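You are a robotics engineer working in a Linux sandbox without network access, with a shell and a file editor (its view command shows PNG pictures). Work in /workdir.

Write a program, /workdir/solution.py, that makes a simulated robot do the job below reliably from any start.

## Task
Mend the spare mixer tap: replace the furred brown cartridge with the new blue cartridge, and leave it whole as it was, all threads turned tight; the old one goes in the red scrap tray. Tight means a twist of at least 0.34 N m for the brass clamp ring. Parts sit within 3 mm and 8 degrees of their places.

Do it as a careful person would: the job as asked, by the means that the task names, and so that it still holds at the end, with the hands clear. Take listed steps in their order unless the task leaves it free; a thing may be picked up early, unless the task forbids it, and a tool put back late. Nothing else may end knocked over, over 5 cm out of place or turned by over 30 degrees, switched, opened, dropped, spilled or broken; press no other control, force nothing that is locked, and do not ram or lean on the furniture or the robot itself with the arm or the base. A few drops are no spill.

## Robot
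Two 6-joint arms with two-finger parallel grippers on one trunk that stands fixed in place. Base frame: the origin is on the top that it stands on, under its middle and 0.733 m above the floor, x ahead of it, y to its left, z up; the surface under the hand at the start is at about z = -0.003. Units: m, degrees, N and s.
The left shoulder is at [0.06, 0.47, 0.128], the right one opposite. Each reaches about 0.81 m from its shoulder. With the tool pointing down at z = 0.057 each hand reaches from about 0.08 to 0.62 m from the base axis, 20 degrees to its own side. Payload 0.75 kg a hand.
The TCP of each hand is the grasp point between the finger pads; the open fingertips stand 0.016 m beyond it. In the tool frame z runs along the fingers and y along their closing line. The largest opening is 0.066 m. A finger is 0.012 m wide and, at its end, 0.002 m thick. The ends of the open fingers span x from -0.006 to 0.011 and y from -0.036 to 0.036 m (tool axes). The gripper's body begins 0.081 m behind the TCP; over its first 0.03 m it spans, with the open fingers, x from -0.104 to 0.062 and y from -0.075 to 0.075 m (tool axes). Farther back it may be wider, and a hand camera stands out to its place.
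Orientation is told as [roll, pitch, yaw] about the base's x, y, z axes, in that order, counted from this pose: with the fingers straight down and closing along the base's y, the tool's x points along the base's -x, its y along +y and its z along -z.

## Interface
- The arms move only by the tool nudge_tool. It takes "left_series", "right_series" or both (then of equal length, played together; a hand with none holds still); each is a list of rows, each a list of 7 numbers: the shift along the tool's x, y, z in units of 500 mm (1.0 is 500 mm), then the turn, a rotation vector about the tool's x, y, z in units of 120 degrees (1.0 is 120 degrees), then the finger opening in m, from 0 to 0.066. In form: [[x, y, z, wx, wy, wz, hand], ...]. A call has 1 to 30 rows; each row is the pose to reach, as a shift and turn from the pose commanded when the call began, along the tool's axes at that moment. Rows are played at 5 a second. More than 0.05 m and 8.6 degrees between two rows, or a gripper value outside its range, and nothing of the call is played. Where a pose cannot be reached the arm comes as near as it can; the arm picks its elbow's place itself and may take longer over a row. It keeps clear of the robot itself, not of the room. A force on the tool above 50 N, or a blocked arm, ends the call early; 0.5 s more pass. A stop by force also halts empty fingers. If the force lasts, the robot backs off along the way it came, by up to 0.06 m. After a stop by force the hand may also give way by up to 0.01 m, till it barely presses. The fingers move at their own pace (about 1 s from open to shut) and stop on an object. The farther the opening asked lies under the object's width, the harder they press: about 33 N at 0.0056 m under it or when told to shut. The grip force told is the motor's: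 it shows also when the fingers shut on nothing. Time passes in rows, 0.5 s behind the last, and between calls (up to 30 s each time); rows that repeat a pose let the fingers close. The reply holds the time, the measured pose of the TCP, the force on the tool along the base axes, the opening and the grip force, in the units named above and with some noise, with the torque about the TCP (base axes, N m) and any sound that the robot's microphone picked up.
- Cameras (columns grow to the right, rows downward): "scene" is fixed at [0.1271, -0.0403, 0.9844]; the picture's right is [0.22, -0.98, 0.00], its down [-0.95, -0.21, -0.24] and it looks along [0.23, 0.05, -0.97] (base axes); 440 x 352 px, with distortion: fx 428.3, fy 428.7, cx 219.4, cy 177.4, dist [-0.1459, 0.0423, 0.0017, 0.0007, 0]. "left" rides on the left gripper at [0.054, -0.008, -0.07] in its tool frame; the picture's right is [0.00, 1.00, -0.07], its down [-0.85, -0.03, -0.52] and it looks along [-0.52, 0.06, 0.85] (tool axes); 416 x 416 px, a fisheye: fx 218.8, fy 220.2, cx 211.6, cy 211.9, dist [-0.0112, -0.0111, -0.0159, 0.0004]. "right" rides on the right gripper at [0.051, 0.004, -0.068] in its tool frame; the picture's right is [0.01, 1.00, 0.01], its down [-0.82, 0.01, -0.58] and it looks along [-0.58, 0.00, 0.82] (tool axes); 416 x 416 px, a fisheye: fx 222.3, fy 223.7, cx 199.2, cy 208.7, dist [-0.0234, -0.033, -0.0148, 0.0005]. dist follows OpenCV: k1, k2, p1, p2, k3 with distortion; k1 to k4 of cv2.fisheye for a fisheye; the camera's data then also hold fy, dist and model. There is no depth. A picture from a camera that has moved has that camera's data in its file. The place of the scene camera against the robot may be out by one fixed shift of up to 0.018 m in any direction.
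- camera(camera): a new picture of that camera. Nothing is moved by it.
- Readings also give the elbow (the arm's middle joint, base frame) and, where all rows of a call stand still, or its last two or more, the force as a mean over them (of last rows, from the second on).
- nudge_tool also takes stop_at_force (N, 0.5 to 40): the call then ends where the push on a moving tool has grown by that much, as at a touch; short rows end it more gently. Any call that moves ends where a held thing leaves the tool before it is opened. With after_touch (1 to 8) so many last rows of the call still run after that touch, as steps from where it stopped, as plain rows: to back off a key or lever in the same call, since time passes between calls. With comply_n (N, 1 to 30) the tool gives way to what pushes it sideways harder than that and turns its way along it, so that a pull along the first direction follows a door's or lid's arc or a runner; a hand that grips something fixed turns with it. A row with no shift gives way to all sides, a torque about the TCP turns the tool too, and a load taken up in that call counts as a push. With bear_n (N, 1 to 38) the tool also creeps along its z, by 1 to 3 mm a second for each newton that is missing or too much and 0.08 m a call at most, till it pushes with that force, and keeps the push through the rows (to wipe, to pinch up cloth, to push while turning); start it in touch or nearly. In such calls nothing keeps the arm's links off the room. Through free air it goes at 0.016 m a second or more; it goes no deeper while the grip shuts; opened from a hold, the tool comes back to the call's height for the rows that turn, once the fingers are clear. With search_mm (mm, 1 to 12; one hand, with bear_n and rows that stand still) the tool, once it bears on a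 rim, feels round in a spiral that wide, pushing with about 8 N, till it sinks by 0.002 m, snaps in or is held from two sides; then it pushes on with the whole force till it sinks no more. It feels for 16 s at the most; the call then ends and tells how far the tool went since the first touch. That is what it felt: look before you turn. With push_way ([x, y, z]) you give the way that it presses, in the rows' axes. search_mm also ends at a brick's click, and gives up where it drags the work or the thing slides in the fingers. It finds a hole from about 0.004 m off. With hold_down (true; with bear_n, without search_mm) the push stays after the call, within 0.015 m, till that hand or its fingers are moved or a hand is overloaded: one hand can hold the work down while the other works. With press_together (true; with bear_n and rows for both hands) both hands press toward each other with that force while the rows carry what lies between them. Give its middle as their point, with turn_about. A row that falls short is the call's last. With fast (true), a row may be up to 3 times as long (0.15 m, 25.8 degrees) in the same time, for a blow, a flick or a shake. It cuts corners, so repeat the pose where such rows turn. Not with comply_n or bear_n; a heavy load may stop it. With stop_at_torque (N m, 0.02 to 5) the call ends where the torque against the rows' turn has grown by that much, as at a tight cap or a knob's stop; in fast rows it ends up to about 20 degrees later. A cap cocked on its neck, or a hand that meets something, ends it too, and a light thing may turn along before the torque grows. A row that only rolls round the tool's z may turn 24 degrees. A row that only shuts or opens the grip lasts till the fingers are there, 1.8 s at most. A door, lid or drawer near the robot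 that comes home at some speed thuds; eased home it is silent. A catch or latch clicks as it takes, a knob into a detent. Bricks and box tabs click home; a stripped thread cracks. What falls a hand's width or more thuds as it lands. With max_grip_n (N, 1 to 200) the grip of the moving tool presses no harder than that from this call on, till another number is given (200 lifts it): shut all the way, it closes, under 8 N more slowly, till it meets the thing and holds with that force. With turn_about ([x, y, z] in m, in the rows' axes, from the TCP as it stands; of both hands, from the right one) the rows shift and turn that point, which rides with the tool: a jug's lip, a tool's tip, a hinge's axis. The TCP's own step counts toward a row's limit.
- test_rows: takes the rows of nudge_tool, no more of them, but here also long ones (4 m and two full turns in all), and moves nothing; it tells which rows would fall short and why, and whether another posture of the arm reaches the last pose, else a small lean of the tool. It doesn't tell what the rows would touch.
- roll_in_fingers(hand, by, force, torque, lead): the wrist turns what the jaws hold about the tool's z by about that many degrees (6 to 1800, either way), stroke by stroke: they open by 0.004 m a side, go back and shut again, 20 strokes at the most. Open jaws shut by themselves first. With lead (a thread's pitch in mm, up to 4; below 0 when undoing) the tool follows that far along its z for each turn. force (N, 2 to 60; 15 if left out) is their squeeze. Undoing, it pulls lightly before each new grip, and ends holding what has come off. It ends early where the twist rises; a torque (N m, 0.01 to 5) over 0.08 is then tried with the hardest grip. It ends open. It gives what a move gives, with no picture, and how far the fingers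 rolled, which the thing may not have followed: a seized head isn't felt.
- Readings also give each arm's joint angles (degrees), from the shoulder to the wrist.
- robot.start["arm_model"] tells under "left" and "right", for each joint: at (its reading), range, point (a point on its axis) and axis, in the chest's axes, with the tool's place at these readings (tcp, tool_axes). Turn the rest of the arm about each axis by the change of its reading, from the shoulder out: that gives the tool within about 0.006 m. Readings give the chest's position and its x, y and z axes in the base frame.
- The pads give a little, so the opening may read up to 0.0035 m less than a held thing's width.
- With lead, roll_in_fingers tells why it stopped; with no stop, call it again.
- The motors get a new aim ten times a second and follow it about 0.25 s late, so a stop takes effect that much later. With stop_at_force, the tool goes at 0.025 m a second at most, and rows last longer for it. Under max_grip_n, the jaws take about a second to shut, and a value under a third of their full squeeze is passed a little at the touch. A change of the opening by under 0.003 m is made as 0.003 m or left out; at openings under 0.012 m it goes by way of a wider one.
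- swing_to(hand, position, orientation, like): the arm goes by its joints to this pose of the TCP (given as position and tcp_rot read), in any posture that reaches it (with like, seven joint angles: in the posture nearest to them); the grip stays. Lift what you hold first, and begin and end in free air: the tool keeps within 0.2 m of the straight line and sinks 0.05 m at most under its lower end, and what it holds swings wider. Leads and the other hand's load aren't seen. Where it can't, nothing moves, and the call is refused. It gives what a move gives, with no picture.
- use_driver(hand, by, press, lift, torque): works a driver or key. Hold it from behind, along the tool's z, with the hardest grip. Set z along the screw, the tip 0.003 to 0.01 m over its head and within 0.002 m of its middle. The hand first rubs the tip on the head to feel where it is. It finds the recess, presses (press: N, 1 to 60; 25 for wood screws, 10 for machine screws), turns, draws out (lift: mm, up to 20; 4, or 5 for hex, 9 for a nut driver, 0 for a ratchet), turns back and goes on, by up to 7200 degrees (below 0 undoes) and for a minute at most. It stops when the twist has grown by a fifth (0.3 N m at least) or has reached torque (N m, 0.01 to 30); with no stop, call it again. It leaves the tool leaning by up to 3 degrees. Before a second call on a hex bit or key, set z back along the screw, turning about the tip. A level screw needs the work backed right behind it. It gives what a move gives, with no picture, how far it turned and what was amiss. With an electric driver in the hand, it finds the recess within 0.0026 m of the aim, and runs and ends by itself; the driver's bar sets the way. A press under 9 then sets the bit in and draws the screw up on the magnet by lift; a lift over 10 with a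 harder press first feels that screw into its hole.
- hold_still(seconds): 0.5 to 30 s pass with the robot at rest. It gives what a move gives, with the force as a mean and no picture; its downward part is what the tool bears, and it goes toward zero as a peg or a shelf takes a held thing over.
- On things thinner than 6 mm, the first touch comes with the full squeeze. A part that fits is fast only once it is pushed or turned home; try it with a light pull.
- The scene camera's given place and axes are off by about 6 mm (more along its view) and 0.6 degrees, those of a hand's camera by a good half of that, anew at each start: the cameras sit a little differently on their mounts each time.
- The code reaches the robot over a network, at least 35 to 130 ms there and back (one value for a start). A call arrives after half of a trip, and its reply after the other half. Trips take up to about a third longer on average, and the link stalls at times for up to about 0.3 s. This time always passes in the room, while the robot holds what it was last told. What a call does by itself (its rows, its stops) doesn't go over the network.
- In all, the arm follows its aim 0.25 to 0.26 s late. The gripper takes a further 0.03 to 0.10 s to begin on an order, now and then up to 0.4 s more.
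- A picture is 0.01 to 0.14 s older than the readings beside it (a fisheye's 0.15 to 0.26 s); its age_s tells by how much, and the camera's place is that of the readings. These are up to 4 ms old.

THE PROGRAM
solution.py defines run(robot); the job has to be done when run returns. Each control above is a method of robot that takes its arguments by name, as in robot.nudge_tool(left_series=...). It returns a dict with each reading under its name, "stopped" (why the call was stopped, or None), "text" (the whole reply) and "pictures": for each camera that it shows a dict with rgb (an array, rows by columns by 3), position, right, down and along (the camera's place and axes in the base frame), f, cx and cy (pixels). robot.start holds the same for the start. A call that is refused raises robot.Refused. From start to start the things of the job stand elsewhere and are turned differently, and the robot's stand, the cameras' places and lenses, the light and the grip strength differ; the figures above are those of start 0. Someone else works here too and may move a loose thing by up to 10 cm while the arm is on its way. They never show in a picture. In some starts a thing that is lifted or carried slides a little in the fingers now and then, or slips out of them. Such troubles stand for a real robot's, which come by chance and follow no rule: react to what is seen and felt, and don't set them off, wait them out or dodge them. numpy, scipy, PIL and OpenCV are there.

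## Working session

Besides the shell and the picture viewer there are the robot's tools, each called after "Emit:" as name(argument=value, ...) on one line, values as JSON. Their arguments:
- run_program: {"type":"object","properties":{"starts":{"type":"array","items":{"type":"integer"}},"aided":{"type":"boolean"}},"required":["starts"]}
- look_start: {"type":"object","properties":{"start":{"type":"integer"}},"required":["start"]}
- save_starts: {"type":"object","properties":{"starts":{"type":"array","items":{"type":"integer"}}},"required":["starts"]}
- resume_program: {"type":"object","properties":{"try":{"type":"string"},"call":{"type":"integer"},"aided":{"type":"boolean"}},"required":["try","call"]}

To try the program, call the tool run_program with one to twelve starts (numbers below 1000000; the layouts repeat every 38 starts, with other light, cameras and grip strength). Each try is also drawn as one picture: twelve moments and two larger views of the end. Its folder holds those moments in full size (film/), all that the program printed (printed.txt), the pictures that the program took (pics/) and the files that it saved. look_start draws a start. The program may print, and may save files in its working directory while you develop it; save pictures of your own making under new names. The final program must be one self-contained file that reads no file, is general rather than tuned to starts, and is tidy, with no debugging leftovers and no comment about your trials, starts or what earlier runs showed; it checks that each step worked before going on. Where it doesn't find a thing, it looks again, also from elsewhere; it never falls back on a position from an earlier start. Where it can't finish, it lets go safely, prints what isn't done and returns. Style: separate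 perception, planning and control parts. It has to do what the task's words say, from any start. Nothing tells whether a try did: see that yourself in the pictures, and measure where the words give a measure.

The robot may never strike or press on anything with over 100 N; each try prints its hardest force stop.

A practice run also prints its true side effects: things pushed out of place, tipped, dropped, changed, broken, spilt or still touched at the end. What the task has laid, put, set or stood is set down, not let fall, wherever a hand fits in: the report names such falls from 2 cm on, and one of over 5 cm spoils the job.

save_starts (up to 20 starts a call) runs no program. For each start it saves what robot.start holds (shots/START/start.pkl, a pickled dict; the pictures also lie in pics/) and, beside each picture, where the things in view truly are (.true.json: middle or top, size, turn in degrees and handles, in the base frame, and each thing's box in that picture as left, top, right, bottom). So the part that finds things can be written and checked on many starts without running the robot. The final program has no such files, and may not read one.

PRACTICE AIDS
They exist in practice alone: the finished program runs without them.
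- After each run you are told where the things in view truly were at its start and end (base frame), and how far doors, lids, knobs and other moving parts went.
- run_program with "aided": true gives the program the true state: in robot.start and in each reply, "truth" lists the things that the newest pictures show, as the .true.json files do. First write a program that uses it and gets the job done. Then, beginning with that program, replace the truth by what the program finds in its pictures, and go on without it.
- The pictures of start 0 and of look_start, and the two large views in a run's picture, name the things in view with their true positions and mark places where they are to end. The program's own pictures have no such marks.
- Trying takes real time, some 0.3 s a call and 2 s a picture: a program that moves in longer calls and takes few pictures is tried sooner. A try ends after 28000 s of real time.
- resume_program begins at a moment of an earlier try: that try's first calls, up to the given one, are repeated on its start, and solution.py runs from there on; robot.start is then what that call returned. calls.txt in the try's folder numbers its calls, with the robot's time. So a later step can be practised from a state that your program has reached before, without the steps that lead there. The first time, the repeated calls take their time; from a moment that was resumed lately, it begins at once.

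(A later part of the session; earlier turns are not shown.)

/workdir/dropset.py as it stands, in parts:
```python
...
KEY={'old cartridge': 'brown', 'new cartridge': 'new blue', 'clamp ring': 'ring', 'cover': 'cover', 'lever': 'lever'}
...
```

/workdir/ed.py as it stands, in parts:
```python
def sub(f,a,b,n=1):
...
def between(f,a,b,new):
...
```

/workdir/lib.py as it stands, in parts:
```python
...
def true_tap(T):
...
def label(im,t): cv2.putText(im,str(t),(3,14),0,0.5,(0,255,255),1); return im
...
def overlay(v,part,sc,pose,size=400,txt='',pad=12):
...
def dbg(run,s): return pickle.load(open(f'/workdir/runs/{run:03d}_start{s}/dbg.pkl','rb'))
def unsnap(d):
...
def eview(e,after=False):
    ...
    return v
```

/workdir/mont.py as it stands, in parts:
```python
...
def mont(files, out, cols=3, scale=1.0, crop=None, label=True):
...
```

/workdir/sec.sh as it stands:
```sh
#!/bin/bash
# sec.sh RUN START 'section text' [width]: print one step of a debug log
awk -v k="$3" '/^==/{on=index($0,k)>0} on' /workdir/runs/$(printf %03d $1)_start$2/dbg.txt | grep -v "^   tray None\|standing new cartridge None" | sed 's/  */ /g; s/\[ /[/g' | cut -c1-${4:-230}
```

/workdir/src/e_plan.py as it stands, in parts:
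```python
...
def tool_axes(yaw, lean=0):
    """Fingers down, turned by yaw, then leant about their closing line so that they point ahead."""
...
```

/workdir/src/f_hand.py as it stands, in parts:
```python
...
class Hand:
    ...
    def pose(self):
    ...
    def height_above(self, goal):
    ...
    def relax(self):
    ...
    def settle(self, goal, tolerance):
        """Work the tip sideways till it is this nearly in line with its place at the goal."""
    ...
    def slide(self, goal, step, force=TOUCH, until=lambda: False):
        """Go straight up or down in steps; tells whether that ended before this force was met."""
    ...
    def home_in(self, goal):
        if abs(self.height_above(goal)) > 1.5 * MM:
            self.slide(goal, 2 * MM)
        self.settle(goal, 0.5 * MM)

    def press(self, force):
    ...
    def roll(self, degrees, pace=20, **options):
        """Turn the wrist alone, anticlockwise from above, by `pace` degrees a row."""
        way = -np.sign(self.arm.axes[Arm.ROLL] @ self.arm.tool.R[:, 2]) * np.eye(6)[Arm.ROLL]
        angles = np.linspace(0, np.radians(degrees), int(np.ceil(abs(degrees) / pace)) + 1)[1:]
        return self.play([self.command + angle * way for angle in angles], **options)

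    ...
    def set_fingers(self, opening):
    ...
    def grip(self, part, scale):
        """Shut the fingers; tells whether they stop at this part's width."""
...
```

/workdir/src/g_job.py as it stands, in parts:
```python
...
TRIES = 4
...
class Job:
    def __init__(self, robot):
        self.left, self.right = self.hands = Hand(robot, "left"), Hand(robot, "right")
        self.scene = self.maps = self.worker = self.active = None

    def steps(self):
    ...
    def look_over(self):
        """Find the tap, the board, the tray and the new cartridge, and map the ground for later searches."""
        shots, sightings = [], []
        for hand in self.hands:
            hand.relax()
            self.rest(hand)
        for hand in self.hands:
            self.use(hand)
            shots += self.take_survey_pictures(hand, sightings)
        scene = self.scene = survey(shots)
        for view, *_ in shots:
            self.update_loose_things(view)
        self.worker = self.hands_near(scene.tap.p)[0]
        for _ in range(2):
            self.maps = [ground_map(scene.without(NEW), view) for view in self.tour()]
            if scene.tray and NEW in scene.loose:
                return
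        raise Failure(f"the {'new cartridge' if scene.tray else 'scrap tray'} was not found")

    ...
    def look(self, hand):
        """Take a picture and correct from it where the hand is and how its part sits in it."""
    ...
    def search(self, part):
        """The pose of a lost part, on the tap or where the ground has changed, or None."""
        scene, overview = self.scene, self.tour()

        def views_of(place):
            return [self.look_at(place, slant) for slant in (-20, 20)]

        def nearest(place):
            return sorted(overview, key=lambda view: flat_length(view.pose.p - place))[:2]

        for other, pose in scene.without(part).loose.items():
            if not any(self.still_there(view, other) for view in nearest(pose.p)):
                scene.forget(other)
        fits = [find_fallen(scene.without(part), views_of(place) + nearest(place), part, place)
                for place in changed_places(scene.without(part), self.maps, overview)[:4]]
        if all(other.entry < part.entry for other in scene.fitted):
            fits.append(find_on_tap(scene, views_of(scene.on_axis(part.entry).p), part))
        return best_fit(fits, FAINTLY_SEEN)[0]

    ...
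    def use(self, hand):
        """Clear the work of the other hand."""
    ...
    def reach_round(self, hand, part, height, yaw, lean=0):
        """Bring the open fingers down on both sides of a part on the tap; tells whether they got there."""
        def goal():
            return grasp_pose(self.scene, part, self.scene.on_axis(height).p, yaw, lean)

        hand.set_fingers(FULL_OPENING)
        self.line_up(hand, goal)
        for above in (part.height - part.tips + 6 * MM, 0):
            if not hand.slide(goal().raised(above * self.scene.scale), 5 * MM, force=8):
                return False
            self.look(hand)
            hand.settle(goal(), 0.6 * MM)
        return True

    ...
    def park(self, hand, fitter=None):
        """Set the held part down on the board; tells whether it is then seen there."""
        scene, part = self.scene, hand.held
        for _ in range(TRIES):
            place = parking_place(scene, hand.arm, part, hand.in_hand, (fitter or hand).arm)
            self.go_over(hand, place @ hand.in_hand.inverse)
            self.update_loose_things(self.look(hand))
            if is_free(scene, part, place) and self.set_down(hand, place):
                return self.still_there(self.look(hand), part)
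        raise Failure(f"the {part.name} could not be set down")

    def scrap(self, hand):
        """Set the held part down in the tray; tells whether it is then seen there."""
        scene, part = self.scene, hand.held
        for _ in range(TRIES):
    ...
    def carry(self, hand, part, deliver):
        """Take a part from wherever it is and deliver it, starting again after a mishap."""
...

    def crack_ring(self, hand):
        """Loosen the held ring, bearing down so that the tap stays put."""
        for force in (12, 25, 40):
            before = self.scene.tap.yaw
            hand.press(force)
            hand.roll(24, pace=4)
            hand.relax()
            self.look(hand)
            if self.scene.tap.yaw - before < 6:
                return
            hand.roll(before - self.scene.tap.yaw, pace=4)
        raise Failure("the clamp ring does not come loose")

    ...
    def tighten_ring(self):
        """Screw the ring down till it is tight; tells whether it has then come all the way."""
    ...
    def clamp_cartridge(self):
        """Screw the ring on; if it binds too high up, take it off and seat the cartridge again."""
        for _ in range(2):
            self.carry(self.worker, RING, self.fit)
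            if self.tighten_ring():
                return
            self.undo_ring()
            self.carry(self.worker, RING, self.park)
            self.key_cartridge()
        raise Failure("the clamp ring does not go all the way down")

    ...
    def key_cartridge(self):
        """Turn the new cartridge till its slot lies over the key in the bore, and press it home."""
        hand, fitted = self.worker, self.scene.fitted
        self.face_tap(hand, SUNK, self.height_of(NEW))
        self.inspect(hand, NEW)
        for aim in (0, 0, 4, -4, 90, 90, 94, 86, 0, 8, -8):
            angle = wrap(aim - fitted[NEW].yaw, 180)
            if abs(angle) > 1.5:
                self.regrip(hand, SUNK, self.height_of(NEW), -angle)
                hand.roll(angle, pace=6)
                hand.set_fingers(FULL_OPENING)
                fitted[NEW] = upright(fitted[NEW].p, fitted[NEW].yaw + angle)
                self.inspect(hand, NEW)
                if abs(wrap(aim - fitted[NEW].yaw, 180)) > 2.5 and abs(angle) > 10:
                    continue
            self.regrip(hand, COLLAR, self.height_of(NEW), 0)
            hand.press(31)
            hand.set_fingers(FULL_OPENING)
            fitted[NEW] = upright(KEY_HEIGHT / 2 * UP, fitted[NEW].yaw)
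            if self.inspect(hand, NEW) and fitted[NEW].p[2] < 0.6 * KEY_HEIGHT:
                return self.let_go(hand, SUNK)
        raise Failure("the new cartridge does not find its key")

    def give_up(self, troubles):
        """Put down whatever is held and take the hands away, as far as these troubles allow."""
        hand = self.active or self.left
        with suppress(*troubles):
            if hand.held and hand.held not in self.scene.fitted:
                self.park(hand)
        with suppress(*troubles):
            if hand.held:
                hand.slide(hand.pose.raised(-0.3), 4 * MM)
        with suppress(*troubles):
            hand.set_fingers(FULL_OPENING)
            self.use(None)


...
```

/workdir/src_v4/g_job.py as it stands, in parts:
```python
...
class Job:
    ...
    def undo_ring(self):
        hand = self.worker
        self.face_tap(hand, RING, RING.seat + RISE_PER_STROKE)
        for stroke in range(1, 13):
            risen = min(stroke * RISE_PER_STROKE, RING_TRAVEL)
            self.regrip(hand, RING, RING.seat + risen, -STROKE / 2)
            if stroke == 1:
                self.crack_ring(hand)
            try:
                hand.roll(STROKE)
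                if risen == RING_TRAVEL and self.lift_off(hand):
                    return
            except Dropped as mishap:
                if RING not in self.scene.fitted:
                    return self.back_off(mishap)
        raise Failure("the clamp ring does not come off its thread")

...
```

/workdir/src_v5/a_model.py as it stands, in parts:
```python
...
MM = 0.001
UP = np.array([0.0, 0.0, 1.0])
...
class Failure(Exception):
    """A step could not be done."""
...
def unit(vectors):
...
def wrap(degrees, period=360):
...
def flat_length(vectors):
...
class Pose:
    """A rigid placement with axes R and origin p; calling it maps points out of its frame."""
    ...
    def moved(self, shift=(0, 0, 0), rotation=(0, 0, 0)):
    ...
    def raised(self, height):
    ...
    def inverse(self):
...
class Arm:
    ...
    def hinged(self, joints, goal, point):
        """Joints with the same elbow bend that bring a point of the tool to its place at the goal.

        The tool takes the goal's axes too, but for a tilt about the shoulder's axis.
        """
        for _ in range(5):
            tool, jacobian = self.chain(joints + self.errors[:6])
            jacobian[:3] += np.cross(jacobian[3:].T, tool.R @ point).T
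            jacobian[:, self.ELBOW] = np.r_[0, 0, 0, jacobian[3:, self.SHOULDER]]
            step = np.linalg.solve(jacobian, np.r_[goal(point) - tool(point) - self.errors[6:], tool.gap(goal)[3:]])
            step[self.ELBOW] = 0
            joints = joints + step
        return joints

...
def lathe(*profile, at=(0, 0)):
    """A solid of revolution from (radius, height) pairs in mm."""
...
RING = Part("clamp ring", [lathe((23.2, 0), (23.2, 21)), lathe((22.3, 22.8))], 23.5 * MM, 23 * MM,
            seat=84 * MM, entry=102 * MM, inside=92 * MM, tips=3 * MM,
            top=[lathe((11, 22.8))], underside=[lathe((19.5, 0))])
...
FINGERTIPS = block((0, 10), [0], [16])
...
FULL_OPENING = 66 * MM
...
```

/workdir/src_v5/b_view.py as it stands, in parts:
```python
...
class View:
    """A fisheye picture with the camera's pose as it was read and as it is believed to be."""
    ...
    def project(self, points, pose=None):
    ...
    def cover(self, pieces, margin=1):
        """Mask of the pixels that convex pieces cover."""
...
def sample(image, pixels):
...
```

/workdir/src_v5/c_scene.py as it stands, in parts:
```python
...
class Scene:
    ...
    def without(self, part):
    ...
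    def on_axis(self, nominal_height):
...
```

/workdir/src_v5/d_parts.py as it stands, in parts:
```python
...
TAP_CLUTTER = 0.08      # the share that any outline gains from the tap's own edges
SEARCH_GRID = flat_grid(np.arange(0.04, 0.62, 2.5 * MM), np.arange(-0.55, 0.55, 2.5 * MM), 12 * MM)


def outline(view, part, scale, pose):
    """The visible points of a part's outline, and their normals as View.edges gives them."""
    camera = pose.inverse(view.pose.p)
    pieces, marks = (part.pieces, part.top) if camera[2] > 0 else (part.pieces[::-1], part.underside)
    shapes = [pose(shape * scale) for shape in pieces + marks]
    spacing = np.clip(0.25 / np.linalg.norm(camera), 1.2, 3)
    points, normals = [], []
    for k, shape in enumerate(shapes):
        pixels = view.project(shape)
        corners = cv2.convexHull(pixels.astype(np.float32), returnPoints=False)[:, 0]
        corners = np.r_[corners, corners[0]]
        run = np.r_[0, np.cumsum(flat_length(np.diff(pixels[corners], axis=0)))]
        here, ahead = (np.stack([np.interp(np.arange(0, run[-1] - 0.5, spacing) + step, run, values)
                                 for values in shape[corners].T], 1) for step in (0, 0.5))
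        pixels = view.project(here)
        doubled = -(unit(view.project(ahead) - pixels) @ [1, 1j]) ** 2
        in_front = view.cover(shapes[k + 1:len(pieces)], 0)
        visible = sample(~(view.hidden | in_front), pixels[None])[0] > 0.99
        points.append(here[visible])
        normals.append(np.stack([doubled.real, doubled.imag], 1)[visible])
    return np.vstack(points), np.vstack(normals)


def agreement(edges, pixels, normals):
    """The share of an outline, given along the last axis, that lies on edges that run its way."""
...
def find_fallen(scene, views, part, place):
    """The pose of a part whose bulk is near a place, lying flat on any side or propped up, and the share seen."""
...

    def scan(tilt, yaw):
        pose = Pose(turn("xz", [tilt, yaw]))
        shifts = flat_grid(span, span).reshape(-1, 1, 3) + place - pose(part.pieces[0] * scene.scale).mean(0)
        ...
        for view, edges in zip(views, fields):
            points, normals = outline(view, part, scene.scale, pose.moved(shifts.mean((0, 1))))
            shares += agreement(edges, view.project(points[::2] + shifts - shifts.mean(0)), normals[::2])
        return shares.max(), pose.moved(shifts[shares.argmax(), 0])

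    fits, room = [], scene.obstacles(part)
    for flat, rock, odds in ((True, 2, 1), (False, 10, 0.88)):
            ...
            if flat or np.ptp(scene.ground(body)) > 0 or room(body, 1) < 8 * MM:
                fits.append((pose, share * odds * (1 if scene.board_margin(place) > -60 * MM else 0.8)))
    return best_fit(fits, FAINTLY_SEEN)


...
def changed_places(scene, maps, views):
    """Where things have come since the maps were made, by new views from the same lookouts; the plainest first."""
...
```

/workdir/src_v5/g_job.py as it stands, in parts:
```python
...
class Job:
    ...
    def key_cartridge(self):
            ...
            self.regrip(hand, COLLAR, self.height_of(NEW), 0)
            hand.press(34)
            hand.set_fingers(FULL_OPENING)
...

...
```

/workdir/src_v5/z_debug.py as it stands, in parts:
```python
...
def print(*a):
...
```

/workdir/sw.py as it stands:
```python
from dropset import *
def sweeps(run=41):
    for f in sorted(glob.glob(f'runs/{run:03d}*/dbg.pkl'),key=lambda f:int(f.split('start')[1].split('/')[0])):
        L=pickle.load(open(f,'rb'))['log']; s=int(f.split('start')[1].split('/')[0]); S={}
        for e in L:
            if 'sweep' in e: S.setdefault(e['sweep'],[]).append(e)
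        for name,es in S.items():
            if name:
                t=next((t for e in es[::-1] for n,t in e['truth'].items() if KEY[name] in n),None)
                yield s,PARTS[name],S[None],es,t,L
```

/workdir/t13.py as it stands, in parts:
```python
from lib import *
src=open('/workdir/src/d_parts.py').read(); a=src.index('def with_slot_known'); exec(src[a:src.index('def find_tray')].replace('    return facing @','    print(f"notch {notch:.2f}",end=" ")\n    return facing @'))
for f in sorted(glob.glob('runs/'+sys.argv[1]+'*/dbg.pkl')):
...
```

```bash
cd /workdir && python - <<'E'
from ed import *
sub('g_job.py', 'hand.press(31)', 'hand.press(34)')
sub('f_hand.py', '''        if abs(self.height_above(goal)) > 1.5 * MM:
            self.slide(goal, 2 * MM)
        self.settle(goal, 0.5 * MM)
''', '''        for _ in range(5):
            if abs(self.height_above(goal)) > 1.5 * MM:
                self.slide(goal, 2 * MM)
            self.settle(goal, 0.5 * MM)
            if abs(self.height_above(goal)) < 2.5 * MM:
                return
''')
between('g_job.py', '''        hand.set_fingers(FULL_OPENING)
        hand.roll(angle - wrap(''', '''    def crack_ring''', '''        for _ in range(TRIES):
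            hand.set_fingers(FULL_OPENING)
            hand.roll(angle - wrap(hand.pose.yaw - middle))
            self.look(hand)
            hand.home_in(Pose(tool_axes(middle + angle), scene.on_axis(height + part.tips).p + FINGERTIPS[0, 2] * UP))
            if hand.grip(part, scene.scale):
                return
            height += np.copysign(3 * MM, hand.width - 2 * part.radius * scene.scale)
        raise Failure(f"the fingers did not find the {part.name}")

''')
sub('f_hand.py', "int(np.ceil(abs(degrees) / pace)) + 1)[1:]", "max(1, int(np.ceil(abs(degrees) / pace))) + 1)[1:]")
sub('g_job.py', '''        fits = [find_fallen(scene.without(part), views_of(place) + nearest(place), part, place)
                for place in changed_places(scene.without(part), self.maps, overview)[:4]]
''', '''        places = changed_places(scene.without(part), self.maps, overview)[:4]
        if part in scene.loose and all(flat_length(place - scene.loose[part].p) > 20 * MM for place in places):
            places.append(scene.loose[part].p)
        fits = [find_fallen(scene.without(part), views_of(place) + nearest(place), part, place) for place in places]
''')
sub('g_job.py', '"""The pose of a lost part, on the tap or where the ground has changed, or None."""', '"""The pose of a lost part, on the tap, where it was last sighted or where the ground has changed, or None."""')
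sub('g_job.py', '''            self.carry(self.worker, RING, self.fit)
            if self.tighten_ring():''', '''            if RING not in self.scene.fitted:
                self.carry(self.worker, RING, self.fit)
            if self.tighten_ring():''')
between('g_job.py', '    def give_up', None, '''    def attempt(self, step):
        """Tells whether a step was done; if not, whatever is held is put down and the hands are taken away."""
        try:
            step()
            return True
        except self.troubles as trouble:
            print(f"Note: {trouble}.")
        hand = self.active or self.left
        with suppress(*self.troubles):
            if hand.held and hand.held not in self.scene.fitted:
                self.park(hand)
        with suppress(*self.troubles):
            if hand.held:
                hand.slide(hand.pose.raised(-0.3), 4 * MM)
        with suppress(*self.troubles):
            hand.set_fingers(FULL_OPENING)
            self.use(None)
        return False


def run(robot):
    job = Job(robot)
    steps = job.steps()
    for done, (_, step) in enumerate(steps):
        if not any(job.attempt(step) for _ in range(3)):
            print(f"Stopped. Not done: {', '.join(name for name, _ in steps[done:])}.")
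            return
    print("The cartridge is replaced and the tap is whole again.")
''')
sub('g_job.py', '''        self.scene = self.maps = self.worker = self.active = None
''', '''        self.troubles = (Failure, robot.Refused)
        self.scene = self.maps = self.worker = self.active = None
''')
sub('g_job.py', '''        for hand in self.hands:
            hand.relax()
''', '''        for hand in self.hands:
            hand.arm.errors = np.zeros(9)
            hand.relax()
''')
E
./mk.sh d; ./sec.sh 43 108 'lay the clamp' 200 | grep -v "tray\|MOVE SHORT\| new \[\|still [^c]\|still cover" | grep "held\|FALLEN\|PICK\|PLACE\|DROP\|grip\|!!\|still\|slide" | head -70
```

```text
 look#120 c888 l d[0.7 0.6 1. ][-0.1 0.1 0. ] tap[0.2 -0.2]0.2 held 0.68 d[-0. 0.1 1.6] [93 40]/[93 46] | [41.4 87.5 165.5] y0.7 t3.1 TRUE [42.1 88.9 165.7] y136 t4
 !! call 890 t=1521.8 thud 
 FALLEN #130 clamp ring [36.9 154.5 12.6] y1.2 t0.0 -> [23.3 154.1 25.6] y-90.9 t92.1 0.55 TRUE centre [33.6 152. 24.3] y-9 t90
 PICK left clamp ring spin -90 slant 69 [42.8 35.2 78.4 10. 86.7 27.9]
 still clamp ring True [23.7 154.2 26.1] y-89.7 t91.9 TRUE centre [33.6 152. 24.3] y-9 t90 0.60
 still clamp ring True [23.7 154.7 25. ] y45.6 t89.6 TRUE centre [33.6 152. 24.3] y-9 t90 0.55
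 slide c957 True n9 r0.43 to 18 xs[-0.1 0.1] dev1.5 el-0.0: 38.1/-0.2 32.9/-0.2 27.8/-0.1 22.3/-0.2 18.8/-0.1 F[0.7, -1.0, 4.2]
 still clamp ring True [24.3 155. 23.6] y-19.2 t90.1 TRUE centre [33.6 152. 24.3] y-9 t90 0.34 0.34
 grip clamp ring True w42.3 ratio 0.950 TRUE centre [33.6 152. 24.3] y-9 t90
 PLACE [106.2 240.5 9.8] y90.2 t25.0 [48.3 13.2 125.8 -77.7 32.5 111.5] 2.6s
 !! call 963 t=1683.0 stopped in row 7 (left hand): the held thing left the tool; the commanded pose is now the measured one
DROP clamp ring at [24.9 156.3 135. ] y47.4 t78.7 
 FALLEN #145 clamp ring [38.2 101.9 12.6] y1.3 t0.0 -> [28. 102.5 25.5] y-118.4 t90.8 0.46 TRUE centre [38.7 102.5 24.3] y4 t90
 FALLEN #147 clamp ring [107.4 116.1 12.6] y1.4 t0.0 -> [111.5 124.6 17.7] y24.7 t89.3 0.36 TRUE centre [38.7 102.5 24.3] y4 t90
 PICK left clamp ring spin -105 slant 72 [42.5 31.2 85.3 22.7 69.6 32. ]
 still clamp ring True [28.2 102.1 24.3] y153.3 t89.7 TRUE centre [38.7 102.5 24.3] y4 t90 0.55
 still clamp ring True [27.6 102.3 23.2] y-103.5 t91.7 TRUE centre [38.7 102.5 24.3] y4 t90 0.50
 slide c1038 True n10 r0.47 to 16 xs[-0.1 0. ] dev2.0 el-0.1: 36.5/-0.3 32.0/-0.1 25.7/-0.2 19.7/-0.3 15.8/-0.4 F[-7.1, 6.6, 2.9]
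 still clamp ring True [27.4 102.9 23.9] y-110.7 t91.1 TRUE centre [38.7 102.5 24.3] y4 t90 0.50
 grip clamp ring True w42.3 ratio 0.950 TRUE centre [38.7 102.5 24.3] y4 t90
 PLACE [90.4 150.9 9.8] y78.5 t25.0 [50.6 15.9 124.8 -116.4 17.2 128.4] 1.5s
 !! call 1045 t=1868.6 stopped in row 10 (left hand): the held thing left the tool; the commanded pose is now the measured one
DROP clamp ring at [28.5 105. 153.6] y-95.5 t91.3 
 FALLEN #162 clamp ring [31.6 416.3 12.6] y1.1 t0.0 -> [30.8 429.6 13.7] y-142.8 t90.3 0.35 
 FALLEN #164 clamp ring [108.8 118.4 12.6] y1.3 t0.0 -> [103.4 106.8 19.8] y174.5 t89.9 0.35 TRUE centre [26.8 420. 14.8] y266 t90
 PICK left clamp ring spin -90 slant 54 [36.3 14.2 123.3 -36.3 67.5 -40.5]
 still clamp ring True [31.2 431.2 13.5] y-167.3 t91.0 TRUE centre [26.8 420. 14.8] y266 t90 0.65
 slide c1117 True n10 r0.30 to 53 xs[-0.1 0. ] dev0.9 el0.0: 72.3/-0.1 67.3/-0.0 61.4/-0.2 57.1/-0.1 53.0/-0.0 F[-5.5, 3.8, 3.0]
 still clamp ring True [30.7 430.9 13.5] y-163.3 t90.8 TRUE centre [26.8 420. 14.8] y266 t90 0.60
 slide c1129 True n10 r0.30 to 8 xs[-0.1 0.2] dev2.1 el-0.1: 24.6/0.2 19.5/0.2 13.4/-0.1 9.7/0.1 7.1/-0.1 F[-8.1, 4.7, 2.9]
 still clamp ring True [30.4 431.4 12.3] y-175.7 t91.9 TRUE centre [26.8 420. 14.8] y266 t90 0.59
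 grip clamp ring True w43.0 ratio 0.965 TRUE centre [26.8 420. 14.8] y266 t90
 PLACE [88.7 126.5 9.5] y90.9 t24.3 [55.8 22.7 102.1 -39.2 43.7 79.9] 1.2s
 !! call 1147 t=2078.4 stopped in row 6 (left hand): the held thing left the tool; the commanded pose is now the measured one
DROP clamp ring at [29.9 431.3 54.3] y167.1 t92.3 
 FALLEN #179 clamp ring [49.3 419.2 12.6] y1.2 t0.0 -> [45.2 428.2 14.5] y-145.1 t90.5 0.37 
 FALLEN #181 clamp ring [109. 118.5 12.6] y1.3 t0.0 -> [103.2 106.4 20.6] y-61.7 t90.3 0.36 TRUE centre [42.7 419.2 14.8] y266 t90
 PICK left clamp ring spin -90 slant 54 [35.1 15.8 120.7 -36.6 67.9 -41.9]
 still clamp ring True [45.6 429.9 14.2] y-157.4 t90.8 TRUE centre [42.7 419.2 14.8] y266 t90 0.63
 slide c1219 True n10 r0.31 to 53 xs[-0.1 0.1] dev1.2 el-0.2: 74.3/-0.1 69.6/0.1 64.1/-0.0 58.4/-0.1 52.9/-0.3 F[-9.2, 5.7, 0.8]
 still clamp ring True [45.3 429.6 14.1] y-166.7 t91.2 TRUE centre [42.7 419.2 14.8] y266 t90 0.62
 slide c1231 True n9 r0.31 to 9 xs[-0.1 0. ] dev1.8 el-0.1: 28.6/0.0 23.7/-0.1 18.4/-0.1 12.7/-0.2 9.5/-0.1 F[-6.1, 3.1, 4.1]
 still clamp ring True [45. 429.7 14. ] y-172.3 t91.8 TRUE centre [42.7 419.2 14.8] y266 t90 0.54
 grip clamp ring True w43.7 ratio 0.981 TRUE centre [42.7 419.2 14.8] y266 t90
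 PLACE [88.5 126.7 9.4] y91.9 t23.8 [55.9 22.7 102.3 -39.3 43.7 80. ] 1.2s
 look#187 c1246 l d[1.3 -0.1 1.2][0.2 -0.4 -0.2] tap[0. 0.]0.0 held 0.64 d[-0.3 -0.2 2.5] [0 40]/[0 40] | [91.4 127.2 211.2] y90.4 t25.7 TRUE centre [92. 129.8 225.8] y-56 t22
 look#188 c1249 l d[0. 1. 2.][-0.2 -0.2 0.3] tap[0. 0.]0.0 held 0.61 d[0. -0.2 -0. ] [13 29]/[17 29] | [89.5 127.8 42.5] y91.2 t23.0 TRUE centre [92. 130.9 54.9] y-55 t20
 slide c1254 False n5 r0.48 to -10 xs[-0.1 0. ] dev2.8 el0.1: 40.5/-0.3 38.7/-0.1 35.2/-0.2 34.9/0.1 34.3/0.4 F[-4.2, 7.8, 7.1]
 PLACE [88.5 126.7 9.8] y89.7 t25.0 [56.6 22.9 102.1 -39.8 44.8 79.9] 1.2s
 look#189 c1258 l d[-0.6 -1.2 -0.9][0.1 0.1 -0.3] tap[0. 0.]0.0 held 0.57 d[-0.5 -0.1 0.1] [0 41]/[0 41] | [87.7 125.4 211.6] y89.2 t22.9 TRUE centre [88.9 127.7 224.8] y-57 t20
 look#190 c1261 l d[0.5 0.7 1.1][-0.1 -0.1 0.3] tap[0. 0.]0.0 held 0.63 d[0.5 -1.1 1.1] [13 28]/[18 28] | [90. 126.7 41.3] y89.1 t26.6 TRUE centre [93.1 130.9 54.9] y-57 t21
 slide c1269 False n6 r0.48 to -9 xs[-0.1 0. ] dev1.6 el0.1: 43.6/-0.3 41.4/-0.1 36.7/-0.3 34.5/-0.1 34.2/0.2 34.1/0.5 F[-0.4, -1.6, 10.3]
 PLACE [88.5 126.7 9.8] y89.3 t25.0 [56.7 22.8 102.3 -40.3 45.1 80.1] 1.2s
 look#191 c1273 l d[-0.6 -0.8 -0.7][0.1 0.1 -0.3] tap[0. 0.]0.0 held 0.54 d[-0.5 -0.1 -0.8] [0 40]/[0 41] | [87. 125.3 215.2] y88.2 t22.5 TRUE centre [88.9 128.7 229. ] y-58 t19
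 look#192 c1276 l d[0.4 0.5 1. ][-0.1 -0.1 0.2] tap[0. 0.]0.0 held 0.61 d[0.8 -0. 0.8] [13 28]/[19 28] | [88.8 126.9 41.8] y88.6 t26.9 TRUE centre [92. 132. 55.9] y-56 t20
 slide c1284 False n6 r0.48 to -9 xs[-0.1 0.1] dev1.3 el-0.1: 45.8/-0.1 42.0/-0.2 39.0/-0.2 35.9/-0.2 34.4/0.0 33.7/0.3 F[-3.4, 5.9, 7.6]
 PLACE [88.5 126.7 9.8] y88.1 t25.0 [56.9 23. 102. -40.7 45.6 80. ] 1.3s
 look#193 c1288 l d[-0.4 -0.8 -0.6][0.1 0.1 -0.3] tap[0. 0.]0.0 held 0.64 d[0.2 -0.5 1.6] [0 41]/[0 41] | [89. 126.5 212.1] y88.1 t25.9 TRUE centre [92. 129.8 225.8] y-65 t19
 look#194 c1291 l d[0.3 1.4 0.4][-0.1 -0.1 0.3] tap[0. 0.]0.0 held 0.64 d[-0. 0.2 0.2] [14 29]/[18 29] | [88.6 129.3 40.3] y89.0 t24.2 TRUE centre [92. 134.1 53.8] y-65 t17
 slide c1297 False n5 r0.48 to -9 xs[-0.1 0.1] dev1.2 el-0.0: 39.5/-0.2 36.9/-0.2 33.9/-0.2 33.6/0.2 31.8/0.4 F[-4.2, 4.3, 6.7]
 PLACE [88.5 126.7 9.8] y89.1 t25.0 [57.1 22.6 102.6 -41.8 45.2 81.5] 1.3s
 look#195 c1301 l d[-0.4 -0.9 -0.6][0.1 0.1 -0.2] tap[0. 0.]0.0 held 0.33 d[4.1 1.1 7.9] [0 40]/[0 40] | [88. 126.5 203.1] y89.3 t30.0 TRUE [90. 128.8 215.3] y-71 t3
 look#196 c1304 l d[0.8 1.2 0.4][-0.1 -0.1 0.2] tap[0. 0.]0.0 held 0.41 d[-3.6 0.6 6.9] [13 32]/[16 32] | [97.2 129. 37.2] y89.3 t23.8 TRUE [89.9 131.9 52.8] y-71 t4
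 slide c1315 False n9 r0.47 to -9 xs[-0.1 0. ] dev1.2 el0.0: 32.4/-0.2 29.5/-0.2 24.9/-0.3 23.1/-0.1 20.4/-0.2 16.5/-0.3 13.6/-0.3 13.0/-0.0 12.9/0.4 F[-6.3, 7.6, 10.1]
 slide c1320 True n3 r0.47 to 56 xs[0. 0.] dev1.2 el0.1: 43.8/-2.3 52.3/-2.1 57.1/-2.0 F[5.1, -9.4, -3.6]
 still clamp ring False [88.6 126.9 0. ] y89.4 t0.0 TRUE centre [80.5 125.4 24.3] y-69 t45 0.27 0.27
```

```bash
cd /workdir && ./sec.sh 43 112 'take off the cover' 200 | grep -v "tray\|MOVE SHORT\| new \[\|still lever" | grep "held\|FALLEN\|PICK\|PLACE\|DROP\|grip\|!!\|still\|slide.*False\| X \|changed" | head -48
```

```text
 grip cover True w49.6 ratio 0.979 TRUE [0.8 -0.5 78.4] y-0 t0
 !! call 194 t=323.6 pop 
 look#28 c215 l d[-0.5 0.5 -0.2][-0.1 0.2 -0. ] tap[-0.5 -0.3]0.1 held 0.62 d[-0.2 -0.2 -0.1] [115 61]/[120 63] | [1.8 0.6 167.6] y-0.4 t9.8 TRUE [-0.5 2.6 167.9] y-1 t9
 look#29 c218 l d[-0. 1.5 -0.8][0.3 -0.1 0. ] tap[-0.4 -0.1]-0.2 held 0.61 d[0.1 0. 0.1] [87 75]/[93 77] | [-22.7 44.6 165.3] y-0.1 t0.2 TRUE [-22.3 43.5 165.8] y-1 t1
 X cover TRUE [-22.3 43.5 165.8] y-1 t1 -> TRUE centre [11.7 107.5 27.7] y25 t90
 still new cartridge True [-25.3 166.1 -0. ] y-3.8 t0.4 TRUE [-24.6 168.5 0.5] y76 t0 0.46
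 changed [20.7 101.2 12.8]
 FALLEN #39 cover [21.2 101.6 12.8] y5.2 t0.0 -> [22.2 95. 30.9] y-30.9 t90.4 0.27 TRUE centre [11.7 107.5 27.7] y25 t90
 PICK left cover spin -90 slant 54 [34.2 11.1 124.2 58.3 21.7 94. ]
 still cover True [22.7 97.3 27.1] y-142.9 t87.3 TRUE centre [11.7 107.5 27.7] y25 t90 0.42
 still cover True [21. 97.6 19.1] y-148.2 t85.9 TRUE centre [11.7 107.5 27.7] y25 t90 0.41 0.43
 still cover True [17.2 93.1 16. ] y-15.9 t91.0 TRUE centre [11.7 107.5 27.7] y25 t90 0.39 0.44
 grip cover False w26.6 ratio 0.525 TRUE centre [11.7 107.5 27.7] y25 t90
 still cover True [19. 93.4 29.1] y-114.4 t89.3 TRUE centre [16.9 110.1 27.7] y29 t90 0.38 0.38
 PICK left cover spin -90 slant 51 [32.2 12.2 123.6 62.1 27.2 83.2]
 still cover True [17.3 93.6 29.3] y-156.1 t82.8 TRUE centre [16.9 110.1 27.7] y29 t90 0.40 0.39
 still cover True [18.8 92.9 25.7] y-158.6 t78.6 TRUE centre [16.9 110.1 27.7] y29 t90 0.35 0.36
 still cover True [24.1 107.9 18.3] y-159.6 t75.1 TRUE centre [16.9 110.1 27.7] y29 t90 0.33 0.36
 grip cover False w26.6 ratio 0.525 TRUE centre [16.9 110.1 27.7] y29 t90
 still cover True [29.8 97.8 28.7] y-157.2 t81.3 TRUE centre [28.3 114.3 26.6] y21 t90 0.36 0.37
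 PICK left cover spin -90 slant 63 [37.2 16. 109. 19.4 39.3 126.3]
 still cover True [33.1 102.3 23.7] y-157.7 t79.9 TRUE centre [28.3 114.3 26.6] y21 t90 0.40 0.41
 still cover True [27.9 100.3 20.3] y-156.5 t82.2 TRUE centre [28.3 114.3 26.6] y21 t90 0.41 0.42
 still cover True [28. 102.7 21.2] y-158.7 t75.7 TRUE centre [28.3 114.3 26.6] y21 t90 0.37 0.39
 grip cover False w27.4 ratio 0.541 TRUE centre [28.3 114.3 26.6] y21 t90
 still cover True [33.4 98.2 24.3] y-158.1 t81.8 TRUE centre [30.4 114.4 27.7] y21 t90 0.38 0.38
 PICK left cover spin -75 slant 69 [34.2 23.6 97.4 23.3 57.1 130.3]
 still cover True [40.8 96.4 10.8] y-158.4 t81.6 TRUE centre [30.4 114.4 27.7] y21 t90 0.37 0.43
 still cover True [40.9 96.5 16.3] y-158.2 t82.2 TRUE centre [30.4 114.4 27.7] y21 t90 0.38 0.39
 still cover True [29.7 98. 17.7] y-158.7 t85.8 TRUE centre [30.4 114.4 27.7] y21 t90 0.30 0.33
 grip cover False w25.2 ratio 0.497 TRUE centre [30.4 114.4 27.7] y21 t90
 still cover True [36.8 99.1 33.2] y-156.8 t83.5 TRUE centre [34.6 114.8 27.7] y32 t90 0.33 0.34
 PICK left cover spin -90 slant 63 [38.1 14.3 111.1 17.6 34.6 135.7]
 still cover True [37.2 102.9 20.9] y-155.1 t80.2 TRUE centre [34.6 114.8 27.7] y32 t90 0.34 0.36
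 still cover True [36.8 105.8 13.6] y-153.5 t75.9 TRUE centre [34.6 114.8 27.7] y32 t90 0.40 0.45
 still cover True [39.5 101.8 23.1] y-153.2 t71.4 TRUE centre [34.6 114.8 27.7] y32 t90 0.41 0.40
 grip cover False w26.6 ratio 0.525 TRUE centre [34.6 114.8 27.7] y32 t90
 still cover True [47.6 101.9 14. ] y-152.7 t76.2 TRUE centre [40.7 118.6 26.6] y28 t90 0.29 0.33
 PICK left cover spin -90 slant 30 [29.2 16.3 125.8 91.7 25.8 56.7]
 still cover True [51.5 107. 28.1] y-152.8 t78.9 TRUE centre [40.7 118.6 26.6] y28 t90 0.39 0.39
 still cover True [47.3 104.6 16.6] y-154.3 t85.1 TRUE centre [40.7 118.6 26.6] y28 t90 0.40 0.46
 slide c524 False n14 r0.45 to 16 xs[0. 0.2] dev1.5 el0.1: 56.1/0.0 49.5/-0.1 43.5/-0.1 37.1/-0.0 31.0/-0.1 25.7/-0.1 20.8/-0.1 18.4/0.2 17.9/0.5 18.7/0.8 F[-1.4, -0.4, 13.3]
 still cover False [47.2 104.7 16.6] y-154.1 t85.1 TRUE centre [40.8 117.5 26.6] y28 t90 0.06 0.13
 still cover False [47.5 103.8 16.6] y-154.3 t85.1 TRUE centre [40.8 117.5 27.7] y28 t90 0.12 0.16
 still new cartridge True [-23.8 166.5 0. ] y-7.8 t0.4 TRUE [-24.5 167.4 0.5] y76 t0 0.49
 changed [51.9 112.1 12.8]
 FALLEN #75 cover [52.3 112.6 12.8] y5.1 t0.0 -> [52. 106.6 30.9] y24.2 t92.7 0.27 TRUE centre [40.8 117.5 27.7] y28 t90
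 PICK left cover spin -90 slant 72 [35.5 16. 109.5 19.5 35.3 131.4]
```

```bash
cd /workdir && cat lib.py; cat t20.py
```

```text
import glob,pickle,json,sys,time
for _f in sorted(glob.glob('/workdir/src/[a-y]_*.py')): exec(compile(open(_f).read(),_f,'exec'))
sys.path.insert(0,'/workdir')
from mont import mont
np.set_printoptions(precision=2,suppress=True,linewidth=200)
def shot(s):
    d=pickle.load(open(f'/workdir/shots/{s}/start.pkl','rb')); T={}
    for c in ['scene','left','right']:
        for t in json.load(open(f'/workdir/shots/{s}/pics/000_{c}.true.json'))['things']:
            if 'centre' in t: T[t['name']]=t
    return d,T
def true_tap(T):
    t=T['spare mixer tap']; s=sum(t['size'])/0.42; return upright([*t['centre'][:2],t['foot_top_z'][0]],t['yaw']+90)@Pose(p=[0.03023*s,0,0]),s
def canvas(v,K=2): return cv2.resize(v.rgb[...,::-1].astype(np.uint8),None,fx=K,fy=K,interpolation=cv2.INTER_CUBIC)
def dots(im,uv,K=2,col=(0,0,255),r=1):
    for p in np.reshape(uv,(-1,2)): cv2.circle(im,tuple(np.round((np.clip(p,-99,999)+0.5)*K-0.5).astype(int)),r,col,-1)
    return im
def label(im,t): cv2.putText(im,str(t),(3,14),0,0.5,(0,255,255),1); return im
_logs={}
def logged(run,i):
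    if run not in _logs: _logs[run]=pickle.load(open(f'/workdir/runs/{run:03d}_start0/log.pkl','rb'))
    e=_logs[run][i]; v=View(e['pic']); tool=Pose(*e['tool']); v.pose=tool@Pose(*e['cam']); return v,tool,e
def overlay(v,part,sc,pose,size=400,txt='',pad=12):
    uv=v.project(np.vstack([pose(p*sc) for p in part.pieces])); c=(uv.min(0)+uv.max(0))/2; h=(uv.max(0)-uv.min(0)).max()/2+pad; K=size/2/h
    im=cv2.warpAffine(v.rgb[...,::-1].astype(np.uint8),np.array([[K,0,size/2-K*c[0]],[0,K,size/2-K*c[1]]]),(size,size),flags=cv2.INTER_CUBIC)
    for p in v.project(outline(v,part,sc,pose)[0]): cv2.circle(im,tuple(np.round((p-c)*K+size/2).astype(int)),1,(255,0,255),-1)
    return label(im,txt)
PARTS={p.name:p for p in (OLD,NEW,SUNK,COLLAR,RING,COVER,LEVER)}
def dbg(run,s): return pickle.load(open(f'/workdir/runs/{run:03d}_start{s}/dbg.pkl','rb'))
def unsnap(d):
    P=lambda x: x and Pose(*x)
    return Scene(P(d['tap']),d['scale'],P(d['board']),d['board_sides'],P(d['tray']),d['tray_sides'],{PARTS[n]:(P(d['fitted'][n]) if isinstance(d['fitted'],dict) else Pose()) for n in d['fitted']},{PARTS[n]:P(p) for n,p in d['loose'].items()})
def eview(e,after=False):
    v=View(e['pic']); tool=Pose(*e['tool']); v.pose=tool@Pose(*e['mount']); v.hidden|=v.cover([tool(p) for p in finger_pieces(e['width']+2*MM)],0)
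    if after and 'after' in e: v.pose=Pose(*e['after'])
    return v
from sw import *
from multiprocessing import Pool
import os
def near(es,p,sc):
    def ok(e):
        v=eview(e,True); m=v.cover([p+block((-20,20),(-20,20),(-10,10))]); return (m&~v.hidden&~v.cover(sc.tap_pieces())).sum()
    return sorted(es,key=lambda e:-ok(e))[:2]
import lib; lib.KW=float(sys.argv[1]); NV=int(sys.argv[2])
def build():
    C=[]
    for s,part,ref,es,t,L in sweeps():
        A=[];B=[]
        for r,e in zip(ref,es):
            for x,out in ((r,A),(e,B)):
                sc=unsnap(x['scene_after']); v=eview(x,True); v.learn_board_colour(sc.board_points())
                out.append(ground_map(sc.without(NEW if x is r else part),v))
        c=np.array(t['centre']); pl=[p for m,p in sorted(changed_places(sc,A,B),key=lambda o:-o[0]) if flat_length(p-c)<0.045]
        i=next((i for i,e in enumerate(L) if e['call']>es[-1]['call'] and 'search' in e and e['search'][0]==part.name),None)
        if pl and i: C.append((s,part.name,L[i-1:i+1]+near(es,pl[0],sc.without(part)),t,pl[0],L[i]['search'][2]))
    return C
if not os.path.exists('v/c41.pkl'): pickle.dump(build(),open('v/c41.pkl','wb'))
C=pickle.load(open('v/c41.pkl','rb'))
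def centre(sc,part,P):
    b=np.vstack(part.pieces)*sc.scale; return P((b.min(0)+b.max(0))/2)
def f(i):
    s,name,es,t,place,sc=C[i]; part=PARTS[name]; sc=unsnap(sc); vs=[eview(e,True) for e in es[:NV]]; es=es[:2]; t0=time.time()
    P,sh=find_fallen(sc,vs,part,place)
    tt=next((x for e in es[::-1] for n,x in e['truth'].items() if KEY[name] in n),t); T={n:x for e in es for n,x in e['truth'].items()}
    off=true_tap(T)[0].p-sc.tap.p if 'spare mixer tap' in T else 0
    d=np.linalg.norm(centre(sc,part,P)+off-tt['centre'])/MM; ok=d<9 and abs(P.tilt-tt['tilt'])<12
    return ok,f"{i} s{s} {name[:5]} t{tt['tilt']}/{P.tilt:.0f} d{d:.0f} {sh:.2f} {time.time()-t0:.0f}s {'' if ok else 'BAD'}",[overlay(v,part,sc.scale,P,200,f'{i} {name[:5]} t{tt["tilt"]}/{P.tilt:.0f}',25) for v in vs[:2]]
if __name__=='__main__':
    with Pool(2) as p: R=p.map(f,range(len(C)),1)
    print(*[r[1] for r in R if not r[0] or float(r[1].split()[-2][:4])<0.27],sep=' | ')
    print(sum(r[0] for r in R),len(R)); mont([im for r in R if not r[0] for im in r[2]],'v/bad.png',8)
```

```bash
cd /workdir && cat > t28.py <<'E'
from lib import *
L=dbg(43,112)['log']; ims=[]
for i in range(30,44):
    e=L[i]; v=eview(e,True); sc=unsnap(e['scene_after']); p=sc.tap(np.array([11.7,107.5,27.7])*MM*sc.scale)
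    c=v.project(p); h=60; K=2.5
    im=cv2.warpAffine(v.rgb[...,::-1].astype(np.uint8),np.array([[K,0,150-K*c[0]],[0,K,150-K*c[1]]]),(300,300),flags=cv2.INTER_CUBIC)
    if i in (30,31,32,33,38,39,40,41): ims.append(label(im,i))
mont(ims,'v/a.png',4)
E
python t28.py
```

```text
(no output)
```

View /workdir/v/a.png

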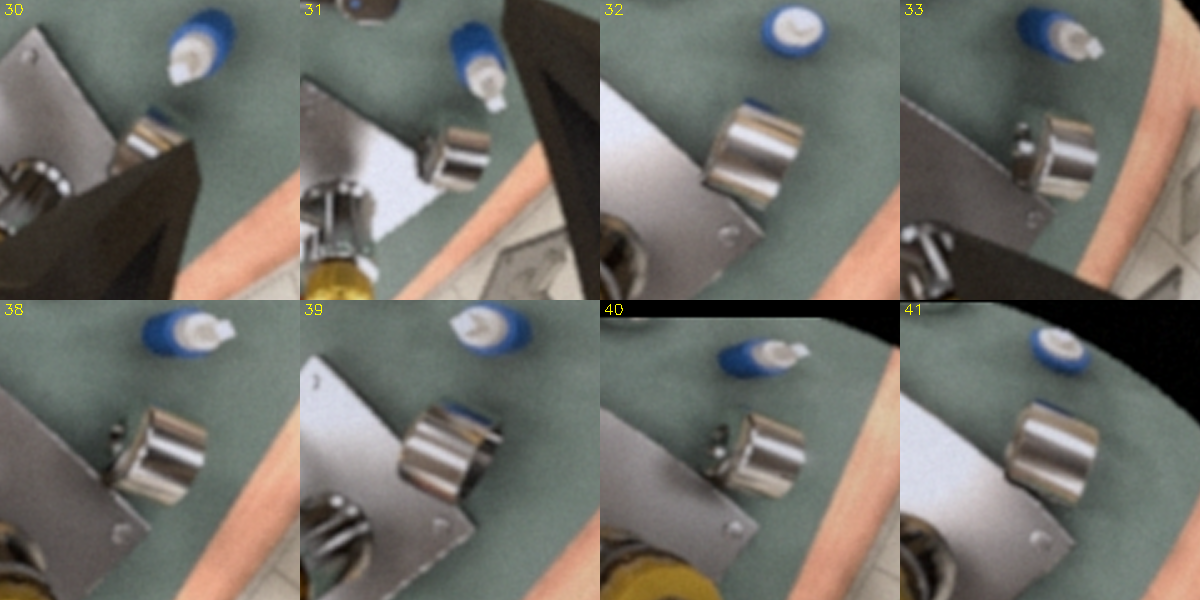

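```bash
cd /workdir && python - <<'E'
from ed import *
sub('d_parts.py', '''        pixels = view.project(here)
        doubled = -(unit(view.project(ahead) - pixels) @ [1, 1j]) ** 2
        in_front = view.cover(shapes[k + 1:len(pieces)], 0)
        visible = sample(~(view.hidden | in_front), pixels[None])[0] > 0.99
        points.append(here[visible])
        normals.append(np.stack([doubled.real, doubled.imag], 1)[visible])
    return np.vstack(points), np.vstack(normals)
''', '''        lines.append(visible_lines(view, here, ahead, view.hidden | view.cover(shapes[k + 1:len(pieces)], 0)))
    return tuple(map(np.vstack, zip(*lines)))


def streaks(view, part, scale, pose):
    """The same for the side of a part's round wall that faces the camera, where highlights run along its axis."""
    wall = lathe(*[(part.radius / MM, z) for z in (3, 7, 11, 15, 19)]) * scale
    facing = (unit(wall * [1, 1, 0]) * unit(pose.inverse(view.pose.p) - wall)).sum(1)
    wall = wall[facing >= min(0.7, facing.max())]
    return visible_lines(view, pose(wall), pose(wall + MM * UP), view.hidden)
''')
sub('d_parts.py', '''    points, normals = [], []
    for k, shape''', '''    lines = []
    for k, shape''')
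sub('d_parts.py', '''def outline(view, part, scale, pose):
    """The visible points of a part's outline, and their normals as View.edges gives them."""
''', '''def visible_lines(view, points, ahead, hidden):
    """The visible points of lines that run on towards `ahead`, and their normals as View.edges gives them."""
    pixels = view.project(points)
    doubled = -(unit(view.project(ahead) - pixels) @ [1, 1j]) ** 2
    visible = sample(~hidden, pixels[None])[0] > 0.99
    return points[visible], np.stack([doubled.real, doubled.imag], 1)[visible]


def outline(view, part, scale, pose):
    """The visible points of a part's outline, and their normals."""
''')
sub('d_parts.py', '''            points, normals = outline(view, part, scene.scale, pose.moved(shifts.mean((0, 1))))
            shares += agreement(edges, view.project(points[::2] + shifts - shifts.mean(0)), normals[::2])
        return shares.max(), pose.moved(shifts[shares.argmax(), 0])
''', '''            points, normals = outline(view, part, scene.scale, pose.moved(shifts.mean((0, 1))))
            shares += agreement(edges, view.project(points[::2] + shifts - shifts.mean(0)), normals[::2]) / len(views)
        pose = pose.moved(shifts[shares.argmax(), 0])
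        return shares.max() + gloss(pose) / 2, pose
''')
sub('d_parts.py', '''    def scan(tilt, yaw):''', '''    def gloss(pose):
        lines = [(view, *streaks(view, part, scene.scale, pose)) for view in views]
        return GLOSS * np.mean([agreement(view.edges, view.project(points[None]), normals)
                                for view, points, normals in lines if len(points)] or 0)

    def scan(tilt, yaw):''')
sub('d_parts.py', "fits.append((pose, share * odds * (1 if", "fits.append((pose, (share + gloss(pose)) * odds * (1 if")
sub('d_parts.py', "SEARCH_GRID =", "GLOSS = 0.3             # the weight of a wall's highlights against the outline\nSEARCH_GRID =")
E
cat > t29.py <<'E'
# find_fallen on the 041 set plus the searches logged in later runs
from sw import *
from multiprocessing import Pool
import os, lib
lib.GLOSS=float(sys.argv[1])
def build():
    C=pickle.load(open('v/c41.pkl','rb'))
    for f in sorted(glob.glob('runs/0[4-9]*/dbg.pkl')):
        if int(f[5:8])<42: continue
        L=pickle.load(open(f,'rb'))['log']; T={}
        for i,e in enumerate(L):
            T.update(e['truth'])
            if 'search' in e and e['search'][1] is not None:
                name,place,sc=e['search']; t=next((x for n,x in T.items() if KEY[name] in n),None)
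                if t and flat_length(place-np.array(t['centre']))<0.045:
                    j=i
                    while 'search' in L[j-2]: j-=2
                    tour=sorted(L[j-9:j-1],key=lambda x:flat_length(x['after'][1]-place))[:2]
                    C.append((f[5:8]+'/'+f.split('start')[1][:-8],name,L[i-1:i+1]+tour,t,place,sc))
    return C
if not os.path.exists('v/c45.pkl'): pickle.dump(build(),open('v/c45.pkl','wb'))
C=pickle.load(open('v/c45.pkl','rb'))
def centre(sc,part,P):
    b=np.vstack(part.pieces)*sc.scale; return P((b.min(0)+b.max(0))/2)
def f(i):
    s,name,es,t,place,sc=C[i]; part=PARTS[name]; sc=unsnap(sc); vs=[eview(e,True) for e in es[:4]]; es=es[:2]; t0=time.time()
    P,sh=find_fallen(sc,vs,part,place)
    if P is None: return False,f'{i} s{s} {name[:5]} None {sh:.2f} BAD',[],None,sh
    tt=next((x for e in es[::-1] for n,x in e['truth'].items() if KEY[name] in n),t); T={n:x for e in es for n,x in e['truth'].items()}
    off=true_tap(T)[0].p-sc.tap.p if 'spare mixer tap' in T else 0
    d=np.linalg.norm(centre(sc,part,P)+off-tt['centre'])/MM; ok=d<9 and abs(P.tilt-tt['tilt'])<12
    return ok,f"{i} s{s} {name[:5]} t{tt['tilt']}/{P.tilt:.0f} d{d:.0f} {sh:.2f} {'' if ok else 'BAD'}",[overlay(v,part,sc.scale,P,200,f'{i} {name[:5]} t{tt["tilt"]}/{P.tilt:.0f}',25) for v in vs[:2]],(P.R,P.p),sh
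if __name__=='__main__':
    with Pool(2) as p: R=p.map(f,range(len(C)),1)
    print(*[r[1] for r in R if not r[0] or r[4]<0.27 or 'cover' in r[1]],sep=' | ')
    print(sum(r[0] for r in R),len(R)); mont([im for r in R if not r[0] for im in r[2]],'v/bad.png',8)
    mont([r[2][0] for r in R if 'cover' in r[1] and r[2]],'v/cov.png',8)
    pickle.dump([r[3] if r[0] else None for r in R],open('v/p45.pkl','wb'))
E
export OMP_NUM_THREADS=1; time python t29.py 0; time python t29.py 0.3
```

```text
1 s1 cover t0/2 d2 0.35  | 6 s4 cover t0/0 d1 0.51  | 7 s4 clamp t164/180 d4 0.48 BAD | 10 s5 cover t0/2 d2 0.44  | 15 s8 cover t90/89 d23 0.25 BAD | 19 s9 cover t0/1 d1 0.47  | 24 s14 cover t165/177 d5 0.30  | 29 s17 cover t67/65 d2 0.32  | 33 s20 cover t0/177 d4 0.24 BAD | 38 s23 cover t157/156 d3 0.38  | 43 s26 cover t14/15 d1 0.37  | 48 s29 cover t90/92 d4 0.27  | 52 s33 lever t90/92 d8 0.26  | 53 s33 cover t90/87 d8 0.31  | 59 s042/10 old c t90/88 d6 0.22  | 60 s042/16 cover t163/162 d2 0.27  | 61 s042/16 old c t90/91 d4 0.21  | 69 s043/103 cover t0/2 d5 0.37  | 72 s043/106 cover t0/1 d2 0.44  | 73 s043/107 cover t133/132 d3 0.32  | 77 s043/108 lever t90/4 d5 0.24 BAD | 78 s043/108 lever t90/92 d5 0.25  | 83 s043/110 clamp t155/176 d3 0.45 BAD | 86 s043/112 cover t90/90 d5 0.27  | 87 s043/112 cover t90/93 d6 0.27 
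84 89
Still running in the background as job /tmp/bash_jobs.1000/0ede3e052b49 (pid 10666).
real	8m16.666s
user	16m7.351s
sys	0m2.126s
```

```bash
tail -2 /tmp/bash_jobs.1000/0ede3e052b49/stdout
```

```text
1 s1 cover t0/2 d2 0.35  | 6 s4 cover t0/0 d1 0.51  | 7 s4 clamp t164/180 d4 0.47 BAD | 10 s5 cover t0/2 d2 0.44  | 15 s8 cover t90/91 d6 0.31  | 19 s9 cover t0/1 d1 0.47  | 24 s14 cover t165/177 d5 0.30  | 29 s17 cover t67/65 d2 0.33  | 33 s20 cover None 0.19 BAD | 38 s23 cover t157/157 d3 0.38  | 43 s26 cover t14/15 d1 0.37  | 48 s29 cover t90/89 d2 0.42  | 53 s33 cover t90/89 d4 0.37  | 59 s042/10 old c t90/88 d6 0.26  | 60 s042/16 cover t163/162 d2 0.27  | 61 s042/16 old c None 0.20 BAD | 69 s043/103 cover t0/2 d5 0.37  | 72 s043/106 cover t0/1 d2 0.44  | 73 s043/107 cover t133/132 d3 0.36  | 83 s043/110 clamp t155/176 d3 0.45 BAD | 86 s043/112 cover t90/89 d1 0.31  | 87 s043/112 cover t90/88 d5 0.28 
85 89
```

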